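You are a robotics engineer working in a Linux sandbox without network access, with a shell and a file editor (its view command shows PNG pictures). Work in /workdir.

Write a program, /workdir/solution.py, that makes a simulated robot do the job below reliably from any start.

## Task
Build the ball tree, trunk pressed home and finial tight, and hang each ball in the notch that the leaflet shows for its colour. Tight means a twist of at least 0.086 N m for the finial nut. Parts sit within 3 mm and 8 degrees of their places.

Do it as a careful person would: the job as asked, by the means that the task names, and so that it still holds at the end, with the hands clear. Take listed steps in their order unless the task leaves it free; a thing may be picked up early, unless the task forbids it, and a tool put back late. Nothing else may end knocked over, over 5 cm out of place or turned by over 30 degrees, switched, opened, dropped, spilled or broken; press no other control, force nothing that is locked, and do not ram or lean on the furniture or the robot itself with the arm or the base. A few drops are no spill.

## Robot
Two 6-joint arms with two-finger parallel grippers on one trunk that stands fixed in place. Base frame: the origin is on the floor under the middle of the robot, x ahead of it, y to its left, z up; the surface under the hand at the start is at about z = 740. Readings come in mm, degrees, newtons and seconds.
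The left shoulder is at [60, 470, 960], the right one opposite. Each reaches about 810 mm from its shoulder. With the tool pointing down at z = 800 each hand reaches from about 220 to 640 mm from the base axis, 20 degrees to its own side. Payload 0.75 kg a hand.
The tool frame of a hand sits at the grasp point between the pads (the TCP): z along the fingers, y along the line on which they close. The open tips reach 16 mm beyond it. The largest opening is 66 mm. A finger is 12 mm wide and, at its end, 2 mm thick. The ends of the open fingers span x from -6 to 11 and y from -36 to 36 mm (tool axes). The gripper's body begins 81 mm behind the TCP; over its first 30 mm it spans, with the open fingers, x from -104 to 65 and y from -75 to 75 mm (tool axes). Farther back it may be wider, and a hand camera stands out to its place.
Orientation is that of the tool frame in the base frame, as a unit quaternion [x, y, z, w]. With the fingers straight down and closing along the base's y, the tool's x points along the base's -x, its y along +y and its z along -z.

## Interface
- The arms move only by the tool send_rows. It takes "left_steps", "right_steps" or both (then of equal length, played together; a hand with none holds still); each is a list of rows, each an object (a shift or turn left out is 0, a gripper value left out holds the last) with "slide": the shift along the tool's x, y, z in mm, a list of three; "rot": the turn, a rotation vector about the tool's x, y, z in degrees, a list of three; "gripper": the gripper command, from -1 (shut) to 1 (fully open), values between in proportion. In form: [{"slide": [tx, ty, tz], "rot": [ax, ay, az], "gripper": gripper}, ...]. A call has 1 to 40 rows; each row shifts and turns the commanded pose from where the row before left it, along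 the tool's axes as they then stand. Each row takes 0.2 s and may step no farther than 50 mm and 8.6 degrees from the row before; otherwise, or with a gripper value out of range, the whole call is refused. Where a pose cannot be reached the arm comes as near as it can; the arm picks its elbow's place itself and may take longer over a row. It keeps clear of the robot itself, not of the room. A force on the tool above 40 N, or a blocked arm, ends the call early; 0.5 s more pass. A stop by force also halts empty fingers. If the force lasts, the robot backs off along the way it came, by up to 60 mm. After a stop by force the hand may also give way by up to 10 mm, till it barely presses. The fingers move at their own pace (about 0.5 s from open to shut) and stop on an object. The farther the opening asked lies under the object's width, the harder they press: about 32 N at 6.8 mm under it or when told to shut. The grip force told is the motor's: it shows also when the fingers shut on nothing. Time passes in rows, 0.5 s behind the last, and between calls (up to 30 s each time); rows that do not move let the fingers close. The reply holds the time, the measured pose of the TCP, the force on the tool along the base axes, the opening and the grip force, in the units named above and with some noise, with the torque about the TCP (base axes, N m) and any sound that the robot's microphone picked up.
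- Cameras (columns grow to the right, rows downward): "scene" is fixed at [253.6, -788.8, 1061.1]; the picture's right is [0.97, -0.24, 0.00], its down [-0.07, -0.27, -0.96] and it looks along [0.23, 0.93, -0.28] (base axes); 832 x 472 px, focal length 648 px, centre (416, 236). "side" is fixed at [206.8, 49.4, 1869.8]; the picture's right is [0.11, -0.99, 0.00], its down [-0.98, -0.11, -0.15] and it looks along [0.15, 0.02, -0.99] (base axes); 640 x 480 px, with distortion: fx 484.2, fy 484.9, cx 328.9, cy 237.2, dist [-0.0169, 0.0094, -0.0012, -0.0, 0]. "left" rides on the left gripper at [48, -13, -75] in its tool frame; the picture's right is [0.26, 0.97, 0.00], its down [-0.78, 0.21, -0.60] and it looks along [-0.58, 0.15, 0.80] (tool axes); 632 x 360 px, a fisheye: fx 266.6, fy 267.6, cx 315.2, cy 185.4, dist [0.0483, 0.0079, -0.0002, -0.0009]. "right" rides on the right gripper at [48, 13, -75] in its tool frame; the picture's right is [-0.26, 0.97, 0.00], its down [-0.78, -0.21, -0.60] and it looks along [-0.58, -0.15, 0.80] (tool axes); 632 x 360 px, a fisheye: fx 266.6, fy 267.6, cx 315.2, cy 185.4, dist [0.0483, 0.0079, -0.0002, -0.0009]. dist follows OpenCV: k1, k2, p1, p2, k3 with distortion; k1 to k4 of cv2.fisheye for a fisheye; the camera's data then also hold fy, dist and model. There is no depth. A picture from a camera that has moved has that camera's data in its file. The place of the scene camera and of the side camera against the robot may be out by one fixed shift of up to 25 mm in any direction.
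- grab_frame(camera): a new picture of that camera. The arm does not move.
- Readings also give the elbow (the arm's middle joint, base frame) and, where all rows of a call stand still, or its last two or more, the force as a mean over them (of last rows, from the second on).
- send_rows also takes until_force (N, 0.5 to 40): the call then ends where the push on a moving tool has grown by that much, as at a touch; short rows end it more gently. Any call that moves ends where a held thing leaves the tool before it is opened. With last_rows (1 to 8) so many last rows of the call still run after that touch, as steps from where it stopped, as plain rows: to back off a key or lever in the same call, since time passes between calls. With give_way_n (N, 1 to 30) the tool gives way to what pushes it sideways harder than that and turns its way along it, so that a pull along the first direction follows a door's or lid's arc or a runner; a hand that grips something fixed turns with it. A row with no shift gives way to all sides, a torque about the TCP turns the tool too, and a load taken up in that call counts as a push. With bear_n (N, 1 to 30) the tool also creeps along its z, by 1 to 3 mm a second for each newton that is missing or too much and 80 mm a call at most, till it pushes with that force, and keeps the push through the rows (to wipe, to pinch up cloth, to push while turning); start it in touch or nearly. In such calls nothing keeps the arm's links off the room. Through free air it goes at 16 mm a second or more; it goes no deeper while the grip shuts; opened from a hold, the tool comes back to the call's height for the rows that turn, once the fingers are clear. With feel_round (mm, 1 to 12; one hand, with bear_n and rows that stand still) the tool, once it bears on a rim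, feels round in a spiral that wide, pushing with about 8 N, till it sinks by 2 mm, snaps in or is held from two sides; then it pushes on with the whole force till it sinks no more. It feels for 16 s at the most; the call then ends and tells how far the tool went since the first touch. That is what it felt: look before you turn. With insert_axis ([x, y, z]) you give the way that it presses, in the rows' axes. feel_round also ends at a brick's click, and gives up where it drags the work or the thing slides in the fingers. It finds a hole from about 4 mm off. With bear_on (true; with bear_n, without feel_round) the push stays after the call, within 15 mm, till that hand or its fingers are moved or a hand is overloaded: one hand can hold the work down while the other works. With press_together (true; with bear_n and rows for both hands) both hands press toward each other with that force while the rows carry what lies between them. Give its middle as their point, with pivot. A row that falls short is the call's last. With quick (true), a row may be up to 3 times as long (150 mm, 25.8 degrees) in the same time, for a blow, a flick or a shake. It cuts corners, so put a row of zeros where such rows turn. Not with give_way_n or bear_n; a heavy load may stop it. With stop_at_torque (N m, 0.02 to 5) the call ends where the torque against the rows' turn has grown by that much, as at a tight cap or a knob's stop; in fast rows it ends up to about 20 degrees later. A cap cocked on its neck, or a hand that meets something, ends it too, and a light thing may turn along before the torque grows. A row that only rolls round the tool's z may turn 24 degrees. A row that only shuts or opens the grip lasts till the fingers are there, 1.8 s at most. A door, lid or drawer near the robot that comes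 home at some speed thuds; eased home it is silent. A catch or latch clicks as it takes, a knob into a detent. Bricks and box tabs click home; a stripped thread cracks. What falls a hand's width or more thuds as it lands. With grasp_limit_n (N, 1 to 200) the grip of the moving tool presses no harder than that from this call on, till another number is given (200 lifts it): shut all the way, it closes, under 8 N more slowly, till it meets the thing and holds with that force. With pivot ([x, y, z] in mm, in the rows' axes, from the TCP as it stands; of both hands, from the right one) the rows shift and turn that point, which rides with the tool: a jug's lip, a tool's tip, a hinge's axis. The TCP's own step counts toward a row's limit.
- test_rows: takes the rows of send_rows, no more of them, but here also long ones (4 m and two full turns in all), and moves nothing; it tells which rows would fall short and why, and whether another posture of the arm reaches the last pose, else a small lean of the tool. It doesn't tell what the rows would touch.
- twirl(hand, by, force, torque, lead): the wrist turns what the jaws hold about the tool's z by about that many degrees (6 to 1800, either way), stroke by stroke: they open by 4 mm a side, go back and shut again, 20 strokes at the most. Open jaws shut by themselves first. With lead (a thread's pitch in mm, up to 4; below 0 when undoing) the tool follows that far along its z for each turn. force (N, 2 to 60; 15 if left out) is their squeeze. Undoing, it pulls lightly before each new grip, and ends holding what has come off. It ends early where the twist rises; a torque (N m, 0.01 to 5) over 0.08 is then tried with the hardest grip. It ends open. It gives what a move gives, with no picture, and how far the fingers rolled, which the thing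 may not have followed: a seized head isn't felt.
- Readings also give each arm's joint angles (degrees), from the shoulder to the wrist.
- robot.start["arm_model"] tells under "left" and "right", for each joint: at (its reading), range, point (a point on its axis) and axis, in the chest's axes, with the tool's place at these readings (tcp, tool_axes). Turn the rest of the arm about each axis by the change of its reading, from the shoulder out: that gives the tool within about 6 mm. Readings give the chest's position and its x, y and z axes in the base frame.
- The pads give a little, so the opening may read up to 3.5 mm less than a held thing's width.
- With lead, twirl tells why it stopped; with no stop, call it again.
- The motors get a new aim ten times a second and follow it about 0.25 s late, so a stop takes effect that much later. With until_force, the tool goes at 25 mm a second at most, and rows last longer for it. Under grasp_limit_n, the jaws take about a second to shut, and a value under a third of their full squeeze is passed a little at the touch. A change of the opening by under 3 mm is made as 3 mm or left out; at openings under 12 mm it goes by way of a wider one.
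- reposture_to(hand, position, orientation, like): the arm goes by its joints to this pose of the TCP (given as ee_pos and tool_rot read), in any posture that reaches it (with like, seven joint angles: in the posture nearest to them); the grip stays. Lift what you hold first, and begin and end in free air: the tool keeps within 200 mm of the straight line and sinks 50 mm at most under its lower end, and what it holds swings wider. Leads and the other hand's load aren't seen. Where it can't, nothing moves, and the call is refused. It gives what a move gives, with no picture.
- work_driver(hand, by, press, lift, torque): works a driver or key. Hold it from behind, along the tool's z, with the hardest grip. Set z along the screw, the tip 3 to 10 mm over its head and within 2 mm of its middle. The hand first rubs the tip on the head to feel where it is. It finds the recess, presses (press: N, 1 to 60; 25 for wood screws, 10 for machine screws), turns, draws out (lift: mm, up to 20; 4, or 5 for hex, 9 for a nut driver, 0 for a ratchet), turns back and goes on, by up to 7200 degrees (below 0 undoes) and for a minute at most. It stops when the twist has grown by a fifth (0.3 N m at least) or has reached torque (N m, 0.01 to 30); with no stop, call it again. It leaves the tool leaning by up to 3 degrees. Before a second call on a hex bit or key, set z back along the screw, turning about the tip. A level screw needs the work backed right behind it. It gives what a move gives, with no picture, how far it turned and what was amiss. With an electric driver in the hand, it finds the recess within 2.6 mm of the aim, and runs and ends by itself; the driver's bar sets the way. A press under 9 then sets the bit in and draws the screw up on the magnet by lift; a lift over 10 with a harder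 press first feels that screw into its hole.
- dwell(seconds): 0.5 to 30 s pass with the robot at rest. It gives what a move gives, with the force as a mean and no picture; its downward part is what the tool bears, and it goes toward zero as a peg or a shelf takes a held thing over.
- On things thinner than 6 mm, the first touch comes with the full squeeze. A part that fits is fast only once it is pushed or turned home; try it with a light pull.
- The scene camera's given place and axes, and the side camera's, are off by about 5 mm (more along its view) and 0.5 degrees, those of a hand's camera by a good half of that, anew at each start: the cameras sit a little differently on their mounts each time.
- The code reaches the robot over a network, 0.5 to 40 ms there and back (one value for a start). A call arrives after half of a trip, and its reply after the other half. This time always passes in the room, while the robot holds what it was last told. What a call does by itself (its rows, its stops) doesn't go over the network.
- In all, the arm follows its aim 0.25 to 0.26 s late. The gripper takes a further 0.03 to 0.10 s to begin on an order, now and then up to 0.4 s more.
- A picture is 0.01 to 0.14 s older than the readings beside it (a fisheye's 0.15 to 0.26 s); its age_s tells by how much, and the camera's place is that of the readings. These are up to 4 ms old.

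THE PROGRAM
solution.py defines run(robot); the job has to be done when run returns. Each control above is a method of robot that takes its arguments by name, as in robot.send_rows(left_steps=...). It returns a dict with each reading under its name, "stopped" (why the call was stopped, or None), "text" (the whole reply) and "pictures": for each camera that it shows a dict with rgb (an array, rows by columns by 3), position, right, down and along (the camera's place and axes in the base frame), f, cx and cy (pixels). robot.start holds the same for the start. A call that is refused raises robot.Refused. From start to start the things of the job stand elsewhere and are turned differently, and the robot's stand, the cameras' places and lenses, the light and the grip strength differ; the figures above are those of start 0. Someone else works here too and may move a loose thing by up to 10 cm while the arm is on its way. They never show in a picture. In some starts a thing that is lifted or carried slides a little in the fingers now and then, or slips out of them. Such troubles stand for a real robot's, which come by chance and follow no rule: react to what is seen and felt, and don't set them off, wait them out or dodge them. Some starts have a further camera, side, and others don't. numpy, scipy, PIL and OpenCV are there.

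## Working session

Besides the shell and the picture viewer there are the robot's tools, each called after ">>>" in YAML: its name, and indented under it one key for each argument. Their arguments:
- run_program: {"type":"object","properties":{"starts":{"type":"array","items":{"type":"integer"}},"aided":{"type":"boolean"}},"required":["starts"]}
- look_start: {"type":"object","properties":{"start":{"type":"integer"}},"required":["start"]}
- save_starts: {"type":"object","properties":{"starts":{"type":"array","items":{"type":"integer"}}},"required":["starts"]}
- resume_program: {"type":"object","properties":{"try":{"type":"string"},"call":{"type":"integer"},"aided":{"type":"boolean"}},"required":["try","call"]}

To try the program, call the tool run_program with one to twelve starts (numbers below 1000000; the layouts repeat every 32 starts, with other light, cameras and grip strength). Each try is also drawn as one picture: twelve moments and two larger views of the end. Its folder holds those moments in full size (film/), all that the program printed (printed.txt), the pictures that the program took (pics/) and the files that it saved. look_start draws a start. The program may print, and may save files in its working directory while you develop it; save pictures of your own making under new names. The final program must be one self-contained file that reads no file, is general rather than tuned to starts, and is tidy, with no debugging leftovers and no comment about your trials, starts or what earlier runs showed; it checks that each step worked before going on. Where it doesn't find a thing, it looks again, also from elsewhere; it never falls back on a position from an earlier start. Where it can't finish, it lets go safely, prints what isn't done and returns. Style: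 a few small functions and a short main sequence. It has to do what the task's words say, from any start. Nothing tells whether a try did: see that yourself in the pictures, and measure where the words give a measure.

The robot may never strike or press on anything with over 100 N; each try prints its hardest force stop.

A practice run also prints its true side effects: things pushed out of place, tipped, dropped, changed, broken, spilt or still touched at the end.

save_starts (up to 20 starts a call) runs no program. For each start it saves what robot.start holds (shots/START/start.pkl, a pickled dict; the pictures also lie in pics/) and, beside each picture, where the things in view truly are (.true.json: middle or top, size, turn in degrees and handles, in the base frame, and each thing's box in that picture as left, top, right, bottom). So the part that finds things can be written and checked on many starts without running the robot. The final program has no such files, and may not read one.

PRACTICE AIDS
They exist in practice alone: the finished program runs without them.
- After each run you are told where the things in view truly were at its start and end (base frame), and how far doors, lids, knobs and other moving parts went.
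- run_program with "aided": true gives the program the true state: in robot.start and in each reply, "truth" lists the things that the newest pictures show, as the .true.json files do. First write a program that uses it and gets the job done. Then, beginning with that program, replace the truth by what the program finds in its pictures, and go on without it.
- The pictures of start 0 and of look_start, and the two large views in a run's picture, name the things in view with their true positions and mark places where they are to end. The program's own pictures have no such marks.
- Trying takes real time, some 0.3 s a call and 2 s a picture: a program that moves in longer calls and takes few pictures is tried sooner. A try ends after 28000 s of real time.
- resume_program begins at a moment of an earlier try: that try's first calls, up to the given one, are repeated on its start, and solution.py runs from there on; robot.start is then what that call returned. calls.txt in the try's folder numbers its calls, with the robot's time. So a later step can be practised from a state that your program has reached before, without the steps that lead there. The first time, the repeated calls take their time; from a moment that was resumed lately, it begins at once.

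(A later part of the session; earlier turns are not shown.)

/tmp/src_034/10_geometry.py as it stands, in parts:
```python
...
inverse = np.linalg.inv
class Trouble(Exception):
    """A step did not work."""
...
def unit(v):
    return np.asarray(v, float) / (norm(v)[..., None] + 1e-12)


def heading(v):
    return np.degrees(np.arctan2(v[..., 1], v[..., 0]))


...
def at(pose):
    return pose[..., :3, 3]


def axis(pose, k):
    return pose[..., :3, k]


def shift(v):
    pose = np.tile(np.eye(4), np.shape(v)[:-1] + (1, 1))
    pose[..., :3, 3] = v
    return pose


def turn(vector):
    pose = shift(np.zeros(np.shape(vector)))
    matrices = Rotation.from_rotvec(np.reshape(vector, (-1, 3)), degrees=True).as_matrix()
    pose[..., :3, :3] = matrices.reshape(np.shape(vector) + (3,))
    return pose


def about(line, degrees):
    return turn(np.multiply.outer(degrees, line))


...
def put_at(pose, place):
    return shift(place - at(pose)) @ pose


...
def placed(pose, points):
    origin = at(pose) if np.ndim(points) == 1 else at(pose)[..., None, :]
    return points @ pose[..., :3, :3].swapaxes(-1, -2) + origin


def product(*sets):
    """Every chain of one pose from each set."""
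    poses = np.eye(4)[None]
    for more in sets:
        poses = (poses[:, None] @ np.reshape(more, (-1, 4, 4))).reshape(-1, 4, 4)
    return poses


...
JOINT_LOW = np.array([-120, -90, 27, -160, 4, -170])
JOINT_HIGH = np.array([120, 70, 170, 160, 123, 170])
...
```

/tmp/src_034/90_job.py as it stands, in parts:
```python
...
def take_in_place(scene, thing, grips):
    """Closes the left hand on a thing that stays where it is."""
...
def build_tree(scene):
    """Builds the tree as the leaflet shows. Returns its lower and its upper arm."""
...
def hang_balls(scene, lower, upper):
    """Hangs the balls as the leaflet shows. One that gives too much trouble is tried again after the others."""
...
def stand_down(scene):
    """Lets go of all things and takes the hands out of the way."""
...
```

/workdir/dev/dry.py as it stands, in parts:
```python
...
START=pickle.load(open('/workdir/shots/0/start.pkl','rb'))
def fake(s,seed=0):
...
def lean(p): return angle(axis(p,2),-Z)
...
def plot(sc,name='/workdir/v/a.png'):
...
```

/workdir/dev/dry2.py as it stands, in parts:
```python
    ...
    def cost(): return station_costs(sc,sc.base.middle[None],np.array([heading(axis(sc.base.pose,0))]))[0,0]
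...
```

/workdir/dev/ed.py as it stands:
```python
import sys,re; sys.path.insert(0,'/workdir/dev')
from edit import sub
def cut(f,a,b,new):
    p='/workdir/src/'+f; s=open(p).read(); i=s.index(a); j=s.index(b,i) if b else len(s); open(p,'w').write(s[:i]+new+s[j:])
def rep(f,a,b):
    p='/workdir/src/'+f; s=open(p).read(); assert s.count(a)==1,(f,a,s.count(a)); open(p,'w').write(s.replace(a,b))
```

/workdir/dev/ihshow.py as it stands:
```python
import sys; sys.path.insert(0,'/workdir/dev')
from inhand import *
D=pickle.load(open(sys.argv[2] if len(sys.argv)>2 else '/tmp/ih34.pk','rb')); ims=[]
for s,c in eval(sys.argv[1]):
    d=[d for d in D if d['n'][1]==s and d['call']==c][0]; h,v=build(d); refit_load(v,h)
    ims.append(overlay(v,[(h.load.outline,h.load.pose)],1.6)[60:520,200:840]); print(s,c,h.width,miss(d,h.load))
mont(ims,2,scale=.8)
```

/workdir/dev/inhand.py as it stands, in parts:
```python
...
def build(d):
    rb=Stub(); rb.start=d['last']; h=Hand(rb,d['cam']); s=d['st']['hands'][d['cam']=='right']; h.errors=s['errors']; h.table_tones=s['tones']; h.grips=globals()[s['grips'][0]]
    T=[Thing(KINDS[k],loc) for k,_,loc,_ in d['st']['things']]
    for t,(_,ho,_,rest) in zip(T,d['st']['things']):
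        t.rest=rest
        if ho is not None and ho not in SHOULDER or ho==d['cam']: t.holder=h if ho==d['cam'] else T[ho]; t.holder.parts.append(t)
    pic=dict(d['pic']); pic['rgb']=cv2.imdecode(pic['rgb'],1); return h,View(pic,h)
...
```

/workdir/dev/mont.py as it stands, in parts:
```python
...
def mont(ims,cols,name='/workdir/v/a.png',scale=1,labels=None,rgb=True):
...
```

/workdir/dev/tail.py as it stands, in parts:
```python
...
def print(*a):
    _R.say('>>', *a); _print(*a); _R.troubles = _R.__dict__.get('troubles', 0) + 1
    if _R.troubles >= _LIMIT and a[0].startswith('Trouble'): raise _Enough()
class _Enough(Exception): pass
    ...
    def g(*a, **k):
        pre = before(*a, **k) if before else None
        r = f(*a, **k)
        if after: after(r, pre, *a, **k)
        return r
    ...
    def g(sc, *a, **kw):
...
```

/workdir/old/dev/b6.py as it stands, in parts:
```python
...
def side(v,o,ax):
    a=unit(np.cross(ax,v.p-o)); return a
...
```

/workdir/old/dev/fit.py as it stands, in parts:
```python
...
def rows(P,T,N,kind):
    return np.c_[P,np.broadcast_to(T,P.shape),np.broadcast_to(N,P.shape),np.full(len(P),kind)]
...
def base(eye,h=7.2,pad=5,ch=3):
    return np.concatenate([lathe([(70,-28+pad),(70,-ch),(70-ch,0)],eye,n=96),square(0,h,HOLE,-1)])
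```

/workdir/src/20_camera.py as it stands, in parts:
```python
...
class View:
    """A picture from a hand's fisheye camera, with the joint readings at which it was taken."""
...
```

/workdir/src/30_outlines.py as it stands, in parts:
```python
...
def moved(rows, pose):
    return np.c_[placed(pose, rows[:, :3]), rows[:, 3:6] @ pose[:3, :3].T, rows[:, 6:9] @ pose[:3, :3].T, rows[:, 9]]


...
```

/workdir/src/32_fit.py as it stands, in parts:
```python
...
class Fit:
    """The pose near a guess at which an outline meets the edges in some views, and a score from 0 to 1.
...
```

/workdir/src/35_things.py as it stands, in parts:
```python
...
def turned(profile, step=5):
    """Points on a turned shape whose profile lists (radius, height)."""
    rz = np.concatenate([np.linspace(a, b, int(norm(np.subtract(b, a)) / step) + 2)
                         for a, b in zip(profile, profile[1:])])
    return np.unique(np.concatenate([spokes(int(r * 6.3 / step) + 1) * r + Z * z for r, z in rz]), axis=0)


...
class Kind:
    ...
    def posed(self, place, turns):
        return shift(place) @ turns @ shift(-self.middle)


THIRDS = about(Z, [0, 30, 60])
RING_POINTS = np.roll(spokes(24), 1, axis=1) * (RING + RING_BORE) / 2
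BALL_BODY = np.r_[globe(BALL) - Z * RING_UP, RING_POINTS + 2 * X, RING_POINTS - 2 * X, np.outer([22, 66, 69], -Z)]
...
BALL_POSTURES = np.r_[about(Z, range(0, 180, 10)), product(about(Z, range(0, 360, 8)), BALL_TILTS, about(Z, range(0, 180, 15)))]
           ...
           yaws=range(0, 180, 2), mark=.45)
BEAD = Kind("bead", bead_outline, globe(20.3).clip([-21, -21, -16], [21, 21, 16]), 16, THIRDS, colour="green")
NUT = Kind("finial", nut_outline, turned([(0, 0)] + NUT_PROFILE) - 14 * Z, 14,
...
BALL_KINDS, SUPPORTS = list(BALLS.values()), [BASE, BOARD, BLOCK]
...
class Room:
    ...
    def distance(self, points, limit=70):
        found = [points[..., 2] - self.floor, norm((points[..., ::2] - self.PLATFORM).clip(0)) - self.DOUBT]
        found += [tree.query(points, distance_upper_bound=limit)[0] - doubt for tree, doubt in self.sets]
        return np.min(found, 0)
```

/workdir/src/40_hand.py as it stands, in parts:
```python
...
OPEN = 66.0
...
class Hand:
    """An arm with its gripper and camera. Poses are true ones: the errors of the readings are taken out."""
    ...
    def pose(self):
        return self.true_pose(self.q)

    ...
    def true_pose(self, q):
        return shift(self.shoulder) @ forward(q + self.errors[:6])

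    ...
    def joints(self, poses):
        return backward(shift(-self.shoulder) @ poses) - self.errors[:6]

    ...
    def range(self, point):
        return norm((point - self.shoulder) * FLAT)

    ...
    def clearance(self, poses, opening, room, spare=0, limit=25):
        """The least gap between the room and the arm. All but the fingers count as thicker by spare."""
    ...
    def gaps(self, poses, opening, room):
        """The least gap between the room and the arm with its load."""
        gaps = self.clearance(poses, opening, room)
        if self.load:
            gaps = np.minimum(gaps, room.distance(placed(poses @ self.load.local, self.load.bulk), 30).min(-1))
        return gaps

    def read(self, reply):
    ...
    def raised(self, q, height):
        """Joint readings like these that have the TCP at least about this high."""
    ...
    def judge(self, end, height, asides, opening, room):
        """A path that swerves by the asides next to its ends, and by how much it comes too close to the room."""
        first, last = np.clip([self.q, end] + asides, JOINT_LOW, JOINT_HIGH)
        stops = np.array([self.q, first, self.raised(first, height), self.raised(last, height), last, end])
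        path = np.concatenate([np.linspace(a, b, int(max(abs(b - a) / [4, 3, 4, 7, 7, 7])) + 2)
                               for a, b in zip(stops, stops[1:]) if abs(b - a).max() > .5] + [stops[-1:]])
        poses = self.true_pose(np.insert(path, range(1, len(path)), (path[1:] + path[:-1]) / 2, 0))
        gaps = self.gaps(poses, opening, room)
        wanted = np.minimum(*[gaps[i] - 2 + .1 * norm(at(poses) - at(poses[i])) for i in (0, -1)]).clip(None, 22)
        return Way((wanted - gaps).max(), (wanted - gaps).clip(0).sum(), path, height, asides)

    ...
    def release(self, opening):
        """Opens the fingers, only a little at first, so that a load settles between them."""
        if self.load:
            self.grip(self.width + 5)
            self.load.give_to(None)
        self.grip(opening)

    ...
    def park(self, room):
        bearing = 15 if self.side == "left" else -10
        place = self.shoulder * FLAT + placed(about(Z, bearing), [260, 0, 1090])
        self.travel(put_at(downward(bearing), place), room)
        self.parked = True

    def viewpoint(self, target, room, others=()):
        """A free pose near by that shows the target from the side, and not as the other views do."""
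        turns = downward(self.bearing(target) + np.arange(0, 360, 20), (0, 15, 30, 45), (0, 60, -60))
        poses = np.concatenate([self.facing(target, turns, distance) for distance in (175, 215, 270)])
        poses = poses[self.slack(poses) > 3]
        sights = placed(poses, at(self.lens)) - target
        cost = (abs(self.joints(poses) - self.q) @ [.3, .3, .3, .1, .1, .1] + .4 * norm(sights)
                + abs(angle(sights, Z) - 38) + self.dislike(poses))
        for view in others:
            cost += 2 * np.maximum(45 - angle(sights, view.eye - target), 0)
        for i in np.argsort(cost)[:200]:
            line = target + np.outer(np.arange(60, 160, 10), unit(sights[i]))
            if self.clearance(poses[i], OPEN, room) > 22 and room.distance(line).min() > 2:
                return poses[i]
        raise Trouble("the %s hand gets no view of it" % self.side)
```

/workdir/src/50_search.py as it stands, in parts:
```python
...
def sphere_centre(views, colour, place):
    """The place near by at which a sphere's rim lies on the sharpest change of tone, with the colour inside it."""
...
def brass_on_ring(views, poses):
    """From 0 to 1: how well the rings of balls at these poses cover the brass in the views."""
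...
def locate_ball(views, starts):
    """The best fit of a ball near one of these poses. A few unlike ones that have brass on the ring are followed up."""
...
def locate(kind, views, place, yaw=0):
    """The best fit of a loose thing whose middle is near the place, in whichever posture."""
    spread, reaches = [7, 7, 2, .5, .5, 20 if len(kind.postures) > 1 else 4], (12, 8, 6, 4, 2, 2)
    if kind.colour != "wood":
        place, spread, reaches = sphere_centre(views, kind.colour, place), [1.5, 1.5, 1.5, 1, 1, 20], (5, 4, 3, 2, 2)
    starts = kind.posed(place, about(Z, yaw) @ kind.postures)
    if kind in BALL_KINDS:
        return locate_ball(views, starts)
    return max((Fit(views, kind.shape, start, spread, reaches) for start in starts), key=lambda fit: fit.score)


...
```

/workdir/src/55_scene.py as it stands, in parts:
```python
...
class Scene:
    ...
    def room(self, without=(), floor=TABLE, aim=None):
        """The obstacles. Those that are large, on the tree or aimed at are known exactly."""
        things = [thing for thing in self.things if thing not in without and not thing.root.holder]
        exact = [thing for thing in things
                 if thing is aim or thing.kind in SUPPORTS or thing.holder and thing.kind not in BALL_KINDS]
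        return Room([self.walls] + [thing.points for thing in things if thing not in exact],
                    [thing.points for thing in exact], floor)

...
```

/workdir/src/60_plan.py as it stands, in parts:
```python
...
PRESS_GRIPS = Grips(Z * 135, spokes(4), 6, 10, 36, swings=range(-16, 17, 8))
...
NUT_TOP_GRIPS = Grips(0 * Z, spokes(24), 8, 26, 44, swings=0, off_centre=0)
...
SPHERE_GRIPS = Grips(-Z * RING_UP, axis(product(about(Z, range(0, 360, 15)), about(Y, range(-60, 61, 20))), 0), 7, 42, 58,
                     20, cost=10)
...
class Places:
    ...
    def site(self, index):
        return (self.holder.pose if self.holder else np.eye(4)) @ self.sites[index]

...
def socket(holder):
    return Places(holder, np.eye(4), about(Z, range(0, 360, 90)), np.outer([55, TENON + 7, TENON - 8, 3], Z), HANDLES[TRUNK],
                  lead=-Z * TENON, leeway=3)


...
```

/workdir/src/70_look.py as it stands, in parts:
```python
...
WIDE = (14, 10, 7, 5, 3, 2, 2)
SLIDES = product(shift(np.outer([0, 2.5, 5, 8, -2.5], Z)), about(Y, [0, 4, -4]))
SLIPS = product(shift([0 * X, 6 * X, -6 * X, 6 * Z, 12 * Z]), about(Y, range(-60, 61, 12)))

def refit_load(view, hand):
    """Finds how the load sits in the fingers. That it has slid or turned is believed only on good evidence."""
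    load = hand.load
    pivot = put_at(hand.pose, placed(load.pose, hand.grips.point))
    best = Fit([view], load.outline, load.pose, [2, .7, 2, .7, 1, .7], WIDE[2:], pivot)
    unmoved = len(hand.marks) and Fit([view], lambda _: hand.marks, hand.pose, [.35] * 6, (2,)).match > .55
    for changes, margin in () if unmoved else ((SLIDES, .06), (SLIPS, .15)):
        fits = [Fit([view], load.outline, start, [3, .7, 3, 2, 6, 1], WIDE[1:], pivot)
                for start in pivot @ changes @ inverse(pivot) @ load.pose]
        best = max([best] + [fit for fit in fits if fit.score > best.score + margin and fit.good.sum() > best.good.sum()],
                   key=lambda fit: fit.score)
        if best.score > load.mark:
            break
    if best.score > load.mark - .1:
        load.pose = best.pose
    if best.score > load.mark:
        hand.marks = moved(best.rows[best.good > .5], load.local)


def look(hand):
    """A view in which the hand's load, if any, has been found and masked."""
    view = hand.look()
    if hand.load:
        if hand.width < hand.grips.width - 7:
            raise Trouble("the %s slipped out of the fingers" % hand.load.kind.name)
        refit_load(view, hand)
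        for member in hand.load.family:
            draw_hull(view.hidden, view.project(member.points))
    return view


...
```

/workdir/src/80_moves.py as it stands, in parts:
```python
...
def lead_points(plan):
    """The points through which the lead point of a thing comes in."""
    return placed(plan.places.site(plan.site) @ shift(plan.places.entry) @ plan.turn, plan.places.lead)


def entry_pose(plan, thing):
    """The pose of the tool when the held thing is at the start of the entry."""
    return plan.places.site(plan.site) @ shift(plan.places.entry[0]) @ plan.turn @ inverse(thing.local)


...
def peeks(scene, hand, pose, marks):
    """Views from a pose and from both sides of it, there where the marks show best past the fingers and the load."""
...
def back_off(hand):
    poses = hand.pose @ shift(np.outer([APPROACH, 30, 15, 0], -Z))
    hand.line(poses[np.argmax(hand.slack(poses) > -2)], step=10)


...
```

View /workdir/v/a.png

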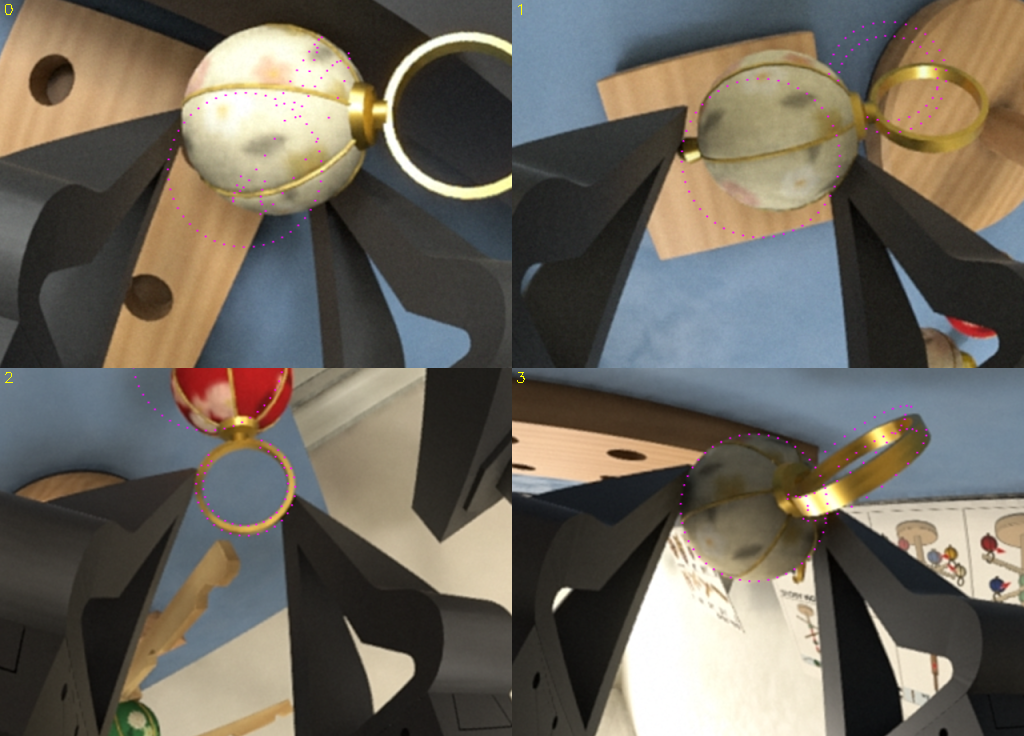

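```bash
cd /workdir; cat > /tmp/e.py <<'E'
import sys; sys.path.insert(0,'/workdir/dev')
from ed import *
cut('70_look.py','def refit_load','def look(hand)','''def fit_moved(view, load, pivot, best, changes, margin):
    """A fit of a load that has moved in the fingers by one of the changes, if it beats the best so far by the margin."""
    fits = [Fit([view], load.outline, start, [3, .7, 3, 2, 6, 1], WIDE[1:], pivot)
            for start in pivot @ changes @ inverse(pivot) @ load.pose]
    return max([best] + [fit for fit in fits if fit.score > best.score + margin and fit.good.sum() > best.good.sum()],
               key=lambda fit: fit.score)


def refit_load(view, hand):
    """Finds how the load sits in the fingers. So long as its earlier edges are in place, it has not slid or turned."""
    load = hand.load
    pivot = put_at(hand.pose, placed(load.pose, hand.grips.point))
    best = Fit([view], load.outline, load.pose, [2, .7, 2, .7, 1, .7], WIDE[2:], pivot)
    if not len(hand.marks) or Fit([view], lambda _: hand.marks, hand.pose, [.35] * 6, (2,)).match < .55:
        best = fit_moved(view, load, pivot, best, SLIDES, .06)
        if best.score < load.mark and hand.grips is SPHERE_GRIPS:
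            middle = sphere_centre([view], load.kind.colour, load.middle)
            best = locate_ball([view], load.kind.posed(middle, product(about(X, [0, 180]), BALL_POSTURES)))
        elif best.score < load.mark:
            best = fit_moved(view, load, pivot, best, SLIPS, .15)
    if best.score > load.mark - .1:
        load.pose = best.pose
    if best.score > load.mark:
        hand.marks = moved(best.rows[best.good > .5], load.local)


''')
rep('35_things.py','''16, THIRDS, colour="green")''','''16,
            product(about(Z, range(0, 180, 15)), about(Y, 90), about(Z, range(0, 90, 15))), colour="green")''') if 0 else None
E
python /tmp/e.py; python dev/ihseq.py 0 SPHERE | cut -c1-200 & python dev/ihseq.py 1 SPHERE | cut -c1-200; wait;  python dev/ihshow.py "[(17,1283),(17,1334),(17,1370),(0,1650)]"
```

```text
0 red ball SPHERE 1148:0.63/16 1.3mm1°|7,-1 1151:0.61/2 |8,0
5 blue ball SPHERE 1215:0.68/16 2.8mm4°|5,-0 1220:0.74/2 |5,-1 1223:0.72/2 |5,-2 1226:0.74/2 |5,-0
13 red ball SPHERE 958:0.74/16 |2,0 962:0.73/2 |3,-1 965:0.73/2 |3,-1 968:0.72/2 |3,-0
13 cream ball SPHERE 1425:0.81/16 1.4mm2°|3,-0 1429:0.77/2 |3,0 1432:0.76/2 |3,-0 1435:0.75/2 |2,-0
17 cream ball SPHERE 1222:0.82/16 |5,-0 1227:0.48/17 |5,1 1230:0.56/2 |6,-0 1233:0.59/2 |5,0
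17 cream ball SPHERE 1334:0.08/25 8.8mm153°|8,2
23 blue ball SPHERE 1243:0.72/16 |2,1 1247:0.73/2 |4,1
0 red ball SPHERE 1394:0.72/16 |6,1 1399:0.67/17 2.5mm1°|7,-0 1402:0.71/2 |8,-1 1405:0.70/2 |7,-1
0 cream ball SPHERE 1650:0.21/25 1.3mm168°|17,-28 1655:0.61/2 |17,-62 1658:0.61/2 |17,-62 1661:0.64/2 |17,-62
0 cream ball SPHERE 1755:0.86/16 1.4mm2°|7,-0 1759:0.72/2 |7,-1 1762:0.76/2 |7,-1 1765:0.76/2 |7,-1
1 yellow ball SPHERE 1550:0.74/16 |2,1 1554:0.68/17 2.9mm1°|5,-1 1557:0.62/2 |6,-1 1560:0.68/2 |5,-2
2 blue ball SPHERE 1252:0.43/16 2.5mm5°|4,1 1257:0.56/2 |2,0 1260:0.55/2 |2,0 1263:0.63/2 |2,-0
5 blue ball SPHERE 1077:0.97/16 3.1mm0°|3,-1 1080:0.96/2 |4,-0
5 blue ball SPHERE 1172:0.81/16 1.4mm0°|4,1 1175:0.83/2 |4,-1
5 yellow ball SPHERE 1513:0.74/16 1.6mm1°|5,-1 1517:0.69/2 |4,-1 1520:0.74/2 |4,-1 1523:0.73/2 |4,-1
13 red ball SPHERE 912:0.90/16 1.2mm0°|4,-1 915:0.91/2 |2,-0
17 cream ball SPHERE 1283:0.09/25 23.5mm122°|5,-3 1288:0.54/2 1.5mm2°|8,-2 1291:0.61/2 |8,-2 1294:0.53/2 |8,-2
17 cream ball SPHERE 1370:0.29/25 6.3mm124°|16,-41 1373:0.49/2 |15,-41
23 blue ball SPHERE 1091:0.50/16 2.7mm4°|1,-1 1094:0.56/2 |4,-1
23 blue ball SPHERE 1200:0.85/16 3.1mm0°|1,2 1203:0.81/2 |1,2
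23 cream ball SPHERE 1407:0.79/16 1.4mm0°|2,-0 1411:0.74/2 |2,-1 1414:0.74/2 |2,-1 1417:0.72/2 |2,-1
17 1283 38.0 (array([-5.4, -0.4, -0.5]), np.float64(-2.6415613839137535))
17 1334 45.1 (array([-8. , -0.9,  0.8]), np.float64(1.5669797934907024))
17 1370 40.5 (array([-6.8,  1. , 14.5]), np.float64(-40.67415997205188))
0 1650 40.3 (array([-14.5,   5.5,   6.6]), np.float64(-27.807772068019332))
```

View /workdir/v/a.png

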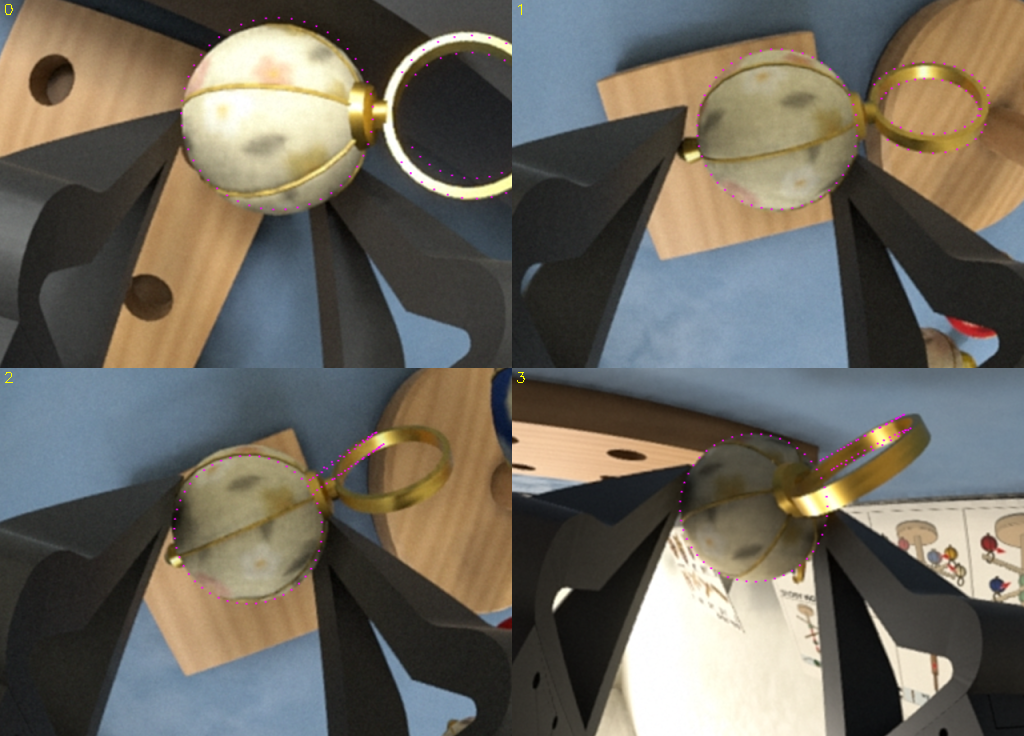

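```bash
cd /workdir; cat > /tmp/q.py <<'E'
import sys; sys.path.insert(0,'/workdir/dev')
from inhand import *
D=pickle.load(open('/tmp/ih34.pk','rb')); o=[]
for d in D:
    if d['st']['hands'][d['cam']=='right']['grips'][0]=='SPHERE_GRIPS':
        h,v=build(d); f=Fit([v], h.load.outline, h.load.pose, [2, .7, 2, .7, 1, .7], WIDE[2:]); b=brass_on_ring([v],f.pose)
        if f.score<.55 or b<.45: o.append('%d/%d %.2f b%.2f'%(d['n'][1],d['call'],f.score,b))
print(', '.join(o))
E
python /tmp/q.py
```

```text
0/1650 0.23 b0.64, 0/1655 0.44 b0.53, 0/1658 0.51 b0.77, 0/1661 0.52 b0.78, 2/1252 0.44 b0.97, 5/1077 0.96 b0.30, 5/1080 0.96 b0.30, 13/912 0.90 b0.30, 13/915 0.91 b0.30, 17/1230 0.51 b0.77, 17/1283 0.08 b0.28, 17/1288 0.08 b0.37, 17/1291 0.07 b0.36, 17/1294 0.07 b0.38, 17/1334 0.09 b0.39, 17/1370 0.28 b0.46, 17/1373 0.34 b0.31, 23/1091 0.47 b0.97, 23/1094 0.49 b0.87, 23/1200 0.85 b0.29, 23/1203 0.84 b0.30
```

```bash
cd /workdir; cat > /tmp/e.py <<'E'
import sys; sys.path.insert(0,'/workdir/dev')
from ed import *
cut('70_look.py','        if best.score < load.mark and hand.grips is SPHERE_GRIPS:','    if best.score > load.mark - .1:','''        if best.score < load.mark and hand.grips is not SPHERE_GRIPS:
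            best = fit_moved(view, load, pivot, best, SLIPS, .15)
        elif best.score < .18:
            middle = sphere_centre([view], load.kind.colour, load.middle)
            best = locate_ball([view], load.kind.posed(middle, product(about(X, [0, 180]), BALL_POSTURES)))
''')
rep('35_things.py','''16, THIRDS, colour="green")''','''16, BEAD_POSTURES, colour="green")''')
rep('35_things.py','''RING_POINTS =''','''BEAD_POSTURES = np.r_[THIRDS, product(about(Z, range(0, 180, 20)), about(Y, 90), about(Z, range(0, 90, 18)))]
RING_POINTS =''')
rep('50_search.py','''    return max((Fit(views, kind.shape, start, spread, reaches) for start in starts), key=lambda fit: fit.score)
''','''    fits = [Fit(views, kind.shape, start, spread, reaches) for start in starts]
    return max(fits, key=lambda fit: fit.good.sum() if kind is BEAD else fit.score)
''')
E
python /tmp/e.py; ls dev; cat dev/mk.sh; sed -n 70,200p dev/lib.py
```

```text
__pycache__
cal.pk
dry.py
dry2.py
ed.py
edit.py
exset.py
exshow.py
extest.py
fr.py
fric.pk
fric.py
fric2.py
fric3.py
fric4.py
fric5.py
fric6.py
fric7.py
fric8.py
fric9.py
ihseq.py
ihshow.py
inhand.py
lib.py
mk.sh
mont.py
ov.py
percep.py
reex.py
tail.py
tl.py
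tr.sh
x1.py
#!/bin/bash
# mk.sh [final | RUN START CALL [experiment file]]
cd /workdir; cat src/*.py > solution.py; [ "$1" = final ] || cat dev/tail.py >> solution.py
[ -n "$3" ] && echo "_RESUME = ($1, $2, $3)" >> solution.py
[ -n "$4" ] && cat $4 >> solution.py
python3 -c "import solution" && wc -l solution.py
            if c[2]<857: out.append(Thing(BLOCK,shift(c-Z*90)@R))
        if n=='notched arm': out.append(Thing(ARM,shift(c)@R))
        if n=='green bead': out.append(Thing(BEAD,shift(c)@R))
        if n=='finial nut': out.append(Thing(NUT,shift(c)@R@about(Y,t['tilt'])@shift(-Z*3.5)))
        if n.endswith(' ball'):
            R=R@(about(X,t['tilt']) if 80<t['tilt']<104 else about(Y,t['tilt'])); out.append(Thing(BALLS[n.split()[0]],shift(c)@R@shift(Z*27)))
    return out
class Replay:
    """answers the first n calls from a log, then hands over to the robot"""
    def __init__(s,log,n,robot=None):
        s.L=[l for l in loadlog(log) if l[0]!='note']; s.start=s.L[0][2]; s.n=n; s.i=0; s.robot=robot; s.Refused=robot.Refused if robot else KeyError; s.warned=False
    def __getattr__(s,name):
        def call(**k):
            if s.i>=s.n:
                if s.robot is None: raise SystemExit('log ends')
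                return getattr(s.robot,name)(**k)
            s.i+=1; n,k0,r=s.L[s.i]
            if n!=name: raise SystemExit('call %d differs: %s, was %s'%(s.i,name,n))
            if repr(k)!=repr(k0) and not s.warned: s.warned=True; print('call %d has other arguments'%s.i)
            return r
        return call
LOGS=[(23,0),(23,13)]+[(24,s) for s in (1,2,5,9,14,15,17,23,25,28)]
def calviews(n):
    V=views(n); C=pickle.load(open('/workdir/dev/cal.pk','rb'))
    for v in V: v.hand.errors=C[n[1],v.cam].copy(); v.place()
    return V,true_things(TRUTH0[str(n[1])])
def logged_survey(n):
    V,T=calviews(n); S=[v for v in V if v.tag in('survey','cal')]
    for h in SHOULDER:
        vs=[v for v in S if v.cam==h]; learn_table_tones(vs[0].hand,vs)
    return V,S,T
KINDS={k.name:k for k in [BASE,BOARD,BLOCK,TRUNK,ARM,BEAD,NUT]+BALL_KINDS}
_LOGS={}
def rawlog(n):
    if n not in _LOGS:
        out=[]
        with open(rundir(n)+'/log.pk','rb') as f:
            while True:
                try: out.append(pickle.load(f))
                except (EOFError,pickle.UnpicklingError): break
        _LOGS[n]=out
    return _LOGS[n]
def frame_at(n,call):
    """the scene as the program knew it just before the picture of this call (or the next one)"""
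    L=rawlog(n); rb=Stub(); rb.start=L[0][2]; sc=Scene.__new__(Scene); sc.hands=[Hand(rb,h) for h in SHOULDER]; sc.stale=False; i=0; last=L[0][2]
    for name,k,r in L[1:]:
        if name=='note':
            if 'top' in k: sc.top,sc.walls=k['top'],k['walls']
            if 'state' in k: st=k['state']
            i=k.get('offset',i)
            continue
        i+=1
        if name!='grab_frame': last=r if 'left_ee_pos' in r else last; continue
        if i>=call: break
    H={h.side:h for h in sc.hands}
    for h,d in zip(sc.hands,st['hands']): h.errors=d['errors']; h.table_tones=d['tones']; h.grips=globals().get(d['grips'][0]) if d['grips'] else None; h.read(last)
    sc.things=T=[Thing(KINDS[k_],loc) for k_,_,loc,_ in st['things']]
    for t,(_,ho,_,rest) in zip(T,st['things']):
        t.rest=rest
        if ho is not None: t.holder=H[ho] if isinstance(ho,str) else T[ho]; t.holder.parts.append(t)
    sc.base,sc.board,sc.block,sc.trunk=[[t for t in T if t.kind is k_][0] for k_ in (BASE,BOARD,BLOCK,TRUNK)]
    c=k['camera']; pic=dict(r['pictures'][c]); pic['rgb']=cv2.imdecode(pic['rgb'],1); v=View(pic,H[c]); v.pic=pic; v.truth=r.get('truth'); v.n=i
    return sc,v
def shots(n,calls,scale=1,cols=2,marks=True):
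    ims=[];lab=[]
    for c in calls:
        sc,v=frame_at(n if not isinstance(c,tuple) else (n,c[0]),c if not isinstance(c,tuple) else c[1]); lab.append(str(c))
        im=cv2.resize(v.pic['rgb'],None,fx=scale,fy=scale,interpolation=cv2.INTER_CUBIC)
        for t in sc.things if marks else []:
            for u in v.project(placed(t.pose,t.kind.shape(placed(inverse(t.pose),v.eye))[:,:3])): cv2.circle(im,tuple(np.round((u+.5)*scale-.5).astype(int).clip(-9999,9999).tolist()),0,(255,0,255),-1)
        ims.append(im)
    mont(ims,cols,labels=lab)
```

```bash
cd /workdir; cat > dev/dry3.py <<'E'
"""kinematic dry run: the whole job with an ideal robot and no perception"""
import sys; sys.path.insert(0,'/workdir/dev')
from dry import *
import dry,lib
G=vars(lib); LOG=[]; PL=[]
PIC=START['pictures']['left']
def track(h,path,opening=None):
    s=np.minimum(path-JOINT_LOW,JOINT_HIGH-path).min()
    if s<-3.1: LOG.append('LIMIT%.0f'%s)
    h.q=path[-1].copy(); h.width=h.width if opening is None else opening
def nudge(h,goal,point=0*Z): h.q=h.joints(shift(goal-placed(h.pose,point))@h.pose)
def grip(h,opening,force=200): h.width=opening or h.want
def hlook(h):
    v=View(PIC,h); v.hidden=np.zeros((360,632),np.float32); return v
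Hand.track,Hand.nudge,Hand.grip,Hand.look=track,nudge,grip,hlook; Hand.ease=lambda h,b:None
_take=take
def take2(sc,t,h,g,grip): h.want=g.width; _take(sc,t,h,g,grip)
def refit2(sc,views,t,radius=0):
    if t.seat and t.kind in BALL_KINDS: t.pose=t.seat[0].site(t.seat[1])
    elif t.kind in BALL_KINDS and t.tilt<30: t.pose=t.kind.posed(t.middle,about(Z,heading(axis(t.pose,0))))
    t.rest=t.pose; return True
def press(sc):
    h=take_in_place(sc,sc.base,PRESS_GRIPS); h.release(36); back_off(h); return True
def tight(sc,nut):
    h=take_in_place(sc,nut,NUT_TOP_GRIPS); h.release(44); back_off(h); return True
_pick=pick
def pick2(sc,t,p):
    k='' if p.places.keeps and p.places.holder is not sc.block else 'H' if p.places.holder else 'T'
    a,b=lean(t.pose@p.grip),lean(p.places.site(p.site)@p.turn@p.grip)
    if k or max(a,b)>61 or V: LOG.append('%s%s%d>%d%s'%(t.kind.name[:2],p.hand.side[0].upper(),a,b,k))
    _pick(sc,t,p)
_judge=Hand.judge; N=[0]
def judge(h,*a): N[0]+=1; w=_judge(h,*a); N.append(w); return w
Hand.judge=judge; _travel=Hand.travel
def travel(h,*a,**k):
    N[:]=[0]; _travel(h,*a,**k); b=min(N[1:],key=lambda w:w.worst+.1*w.total)
    if b.worst>3 or N[0]>60: LOG.append('way%.0f/%d'%(b.worst,N[0]))
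Hand.travel=travel
def aim2(sc,t,p):
    if len(peeks(sc,p.hand,entry_pose(p,t),lead_points(p)[1:2]))<3: LOG.append('peek')
G.update(take=take2,refit_load=lambda v,h:None,sight=lambda v,t:True,find_again=lambda *a:True,refit=refit2,press_home=press,tighten=tight,pick=pick2,aim=aim2,
         colour_share=lambda *a:1,print=lambda s:LOG.append('<%s>'%s[9:]),look_again=lambda sc:setattr(sc,'stale',False))
V='V' in sys.argv
for s in eval(sys.argv[1]):
    sc=fake(s,int(os.environ.get('SEED',0))); sc.trunk.seat=socket(sc.block),0; sc.stale=sc.troubled=False; LOG.clear(); t0=time.time()
    for h in sc.hands: h.park(sc.room()); h.force=0*Z
    try: hang_balls(sc,*build_tree(sc)); stand_down(sc)
    except Trouble as e: LOG.append('FAILED %s'%e); PL.append(plot(sc,None))
    print(s,' '.join(LOG),'%.0fs'%(time.time()-t0),flush=True)
if PL: mont(PL[:6],2,scale=.6,rgb=False)
E
(timeout 570 python dev/dry3.py "[0,1,2,3,4]" > /tmp/a0.txt 2>&1 & timeout 570 python dev/dry3.py "[5,6,7,8,9]" > /tmp/a1.txt 2>&1; wait); cat /tmp/a0.txt /tmp/a1.txt | cut -c1-500
```

```text
0 baL0>0T baL0>0T fiL0>0T fiL45>36T fiL10>7T baL0>0T reR15>15T reR38>46H crL27>27T crL43>55H crR61>48H yeR37>37T 48s
1 baL0>0T baL0>0T fiL0>0T fiL45>36T reR22>22H way2/89 yeR39>38H yeR49>46H 38s
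2 baL0>0T baL0>0T reL0>0H fiL30>30T fiL37>44T baL0>0T reR0>0H blL15>15H blL2>2T blL42>53H crR0>0H crR7>7H 101s
3 baL16>16T baL24>24T fiL0>0T fiL0>0T fiL37>44T baL0>0T blR0>0T blR0>0T way2/203 yeR0>0T 54s
4 baL0>0T baL0>0T fiL30>51T fiL0>15T blR7>7H crR37>37T crL38>55H 31s
5 baL0>0T baL0>0T fiL37>44T baL0>0T way-1/65 blR39>63H crR0>0H yeR38>46H 28s
6 baL0>0T baL0>0T fiL30>51T fiL0>15T fiL0>0T reR33>33H crR0>0H yeR0>0H 44s
7 baL0>0T baL8>8T fiL0>0T fiL45>36T way2/73 fiL8>7T reR21>21T peek crR0>0T way2/110 yeR0>0T 48s
8 baL0>0T baL0>0T fiL30>51T fiL0>15T fiL0>0T blR33>33H 31s
9 baL0>0T baL0>0T fiL30>51T fiL0>15T way-2/83 peek crR0>0H reR39>38H yeR0>0T 57s
```

```bash
cd /workdir; (timeout 575 python dev/dry3.py "range(10,21)" > /tmp/a0.txt 2>&1 & timeout 575 python dev/dry3.py "range(21,32)" > /tmp/a1.txt 2>&1; wait); cat /tmp/a0.txt /tmp/a1.txt | sed 's/baL[0-9]*>[0-9]*T //g' | cut -c1-500
```

```text
10 fiL30>51T fiL8>7T reL2>2T reL34>61H way2/89 37s
11 fiL37>44T crR0>0H 30s
12 arL16>16T fiL37>44T fiL0>15T reR0>0H way1/74 crR0>0H yeR43>43T yeL42>62H 57s
13 fiL0>0T fiL45>36T blR16>16H reR34>34T reR42>53H reR0>0H crR2>2T crR51>46H 65s
14 fiL37>44T fiL7>15T crR44>54H yeR49>48H 26s
15 fiL10>10T fiL37>44T blR0>0H crR46>48H 33s
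16 fiL37>44T fiL0>15T fiL0>0T way2/89 blR15>15H yeR45>41H peek 38s
17 <the left hand gets no view of it.> way9/249 <the left hand gets no view of it.> fiL38>38T fiL37>44T fiL7>15T reR0>0H crR5>5T crR43>46H way2/69 peek yeR0>0T 59s
18 fiL15>15T fiL45>36T fiL8>7T reR30>30H peek 32s
19 fiL16>16T fiL37>44T fiL8>7T reR0>0T way6/187 blR0>0T crR21>21T yeR0>0T 62s
20 fiL30>51T blR15>15H 25s
21 fiL7>7T fiL45>36T way4/141 way1/64 fiL14>30T way1/109 peek blR36>65 yeR0>0T 41s
22 arL8>8T fiL23>23T fiL45>36T way2/61 reR0>0H yeR0>0H 42s
23 fiL0>0T fiL37>44T fiL4>15T reR0>0T blR42>55T blR29>29T blL45>47H crR2>2T crR49>46H 65s
24 fiL0>0T fiL0>0T fiL45>36T reR46>46T blR41>55H 36s
25 fiL0>0T fiL52>37T way3/149 reR0>0T crL13>13T crL56>47H yeR0>0T yeR0>0T 63s
26 fiL0>0T fiL37>44T blR33>54H crR0>0H 32s
27 fiL0>0T fiL37>44T way-2/97 blR0>0H way2/67 yeR29>29T yeL42>62H 41s
28 fiL30>51T fiL0>15T blR16>16T blR16>16T 32s
29 fiL0>0T fiL37>44T reR30>30H blR0>0H crR0>0H crR0>0H 56s
30 fiL30>51T fiL0>15T fiL0>0T reR36>36H blR0>0H crR15>15H 40s
31 fiL0>0T fiL45>36T fiL14>30T way2/74 blR33>33T crR16>16T peek crR0>0H 54s
```

```bash
cd /workdir; cat > /tmp/e.py <<'E'
import sys; sys.path.insert(0,'/workdir/dev')
from ed import *
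cut('40_hand.py','        for i in np.argsort(cost)[:200]:',None,'''        lines = target + np.multiply.outer(np.arange(60, 160, 10), unit(sights))
        free = (self.clearance(poses, OPEN, room) > 22) & (room.distance(lines).min(0) > 2)
        if not free.any():
            raise Trouble("the %s hand gets no view of it" % self.side)
        return poses[free][cost[free].argmin()]
''')
E
python /tmp/e.py; python dev/dry3.py "[17]" | sed 's/baL[0-9]*>[0-9]*T //g'; dev/mk.sh; rm -rf runs/033*; df -h /workdir | tail -1
```

```text
17 way2/79 <the left hand finds no free way.> way9/249 fiL38>38T fiL37>44T fiL7>15T reR0>0H crR5>5T crR43>46H way2/69 peek yeR0>0T 53s
2192 solution.py
/dev/vda        252G  4.1G   78G   6% /
```

```bash
cd /workdir; cat > /tmp/q.py <<'E'
import sys,re
src=open('/workdir/dev/dry3.py').read()
src=src.replace("    N[:]=[0]; _travel(h,*a,**k); b=min(N[1:],key=lambda w:w.worst+.1*w.total)\n","""    N[:]=[0]; q0=h.q
    try: _travel(h,*a,**k)
    finally:
        b=min(N[1:],key=lambda w:w.worst+.1*w.total)
        if N[0]>60:
            g=h.gaps(h.true_pose(b.path),66,a[1]); i=g.argmin(); print(N[0],'worst%.0f'%b.worst,'from',q0.round(),at(h.true_pose(q0)).round(),'to',h.joints(a[0]).round(),at(a[0]).round(),'h',b.height,'at',i,len(g),at(h.true_pose(b.path[i])).round(),g[[0,i,-1]],'base',sc.base.middle.round())
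""")
sys.argv=['','[17]']; exec(src)
E
python /tmp/q.py | cut -c1-260
```

```text
79 worst2 from [ 32.  18. 119.  14.  70. 139.] [258. 649. 832.] to [  31.    5.  134.   13.   53. -144.] [254. 627. 837.] h 1100 at 8 67 [320. 663. 965.] [24.  19.8 25. ] base [480. 505. 768.]
249 worst18 from [  31.    5.  134.   13.   53. -144.] [254. 627. 837.] to [ 35.  22. 123.  10.  64.  12.] [242. 636. 799.] h 1100 at 44 52 [353. 642. 836.] [25.   3.6 20.7] base [480. 505. 768.]
249 worst9 from [  36.    7.  130.    9.   56. -156.] [252. 640. 837.] to [ 27.  26. 121.  17.  69.  15.] [249. 629. 795.] h 1100 at 49 55 [252. 638. 819.] [24.8 12.  20.4] base [480. 505. 768.]
69 worst2 from [-61.  47.  59. -20.  65. 113.] [285. -73. 856.] to [ 12.  40.  67.  22.  76. -56.] [550. 651. 876.] h 1230 at 49 52 [563. 653. 909.] [24.1 12.9 13.3] base [480. 505. 768.]
17 baL0>0T baL0>0T way2/79 <the left hand finds no free way.> way9/249 fiL38>38T fiL37>44T fiL7>15T reR0>0H crR5>5T crR43>46H way2/69 peek yeR0>0T 58s
```

```bash
cd /workdir; cat > /tmp/e.py <<'E'
import sys; sys.path.insert(0,'/workdir/dev')
from ed import *
rep('40_hand.py','''        first, last = np.clip([self.q, end] + asides, JOINT_LOW, JOINT_HIGH)
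        stops = np.array([self.q, first, self.raised(first, height), self.raised(last, height), last, end])
''','''        up, down = ([q, aside] + [self.raised(aside, level) for level in (height - 200, height - 100, height)]
                    for q, aside in zip((self.q, end), np.clip([self.q, end] + asides, JOINT_LOW, JOINT_HIGH)))
        stops = np.array(up + down[::-1])
''')
E
python /tmp/e.py; (python /tmp/q.py | cut -c1-260 & python dev/dry3.py "[21,19]" | sed 's/baL[0-9]*>[0-9]*T //g'; wait); dev/mk.sh
```

```text
82 worst2 from [  31.    5.  134.   13.   53. -144.] [254. 627. 837.] to [ 35.  22. 123.  10.  64.  12.] [242. 636. 799.] h 1160 at 56 66 [245. 653. 914.] [25.  19.8 20.7] base [480. 505. 768.]
69 worst2 from [-61.  47.  59. -20.  65. 113.] [285. -73. 856.] to [ 12.  40.  67.  22.  76. -56.] [550. 651. 876.] h 1160 at 51 54 [563. 653. 909.] [24.1 12.9 13.3] base [480. 505. 768.]
17 baL0>0T baL0>0T way2/82 fiL38>38T fiL37>44T fiL7>15T reR0>0H crR5>5T crR43>46H way2/69 peek yeR0>0T 56s
21 fiL7>7T fiL45>36T way2/62 way2/68 fiL14>30T way1/109 peek blR36>65 yeR0>0T 43s
19 fiL16>16T fiL37>44T fiL8>7T reR0>0T blR0>0T crR21>21T yeR0>0T 55s
2193 solution.py
```

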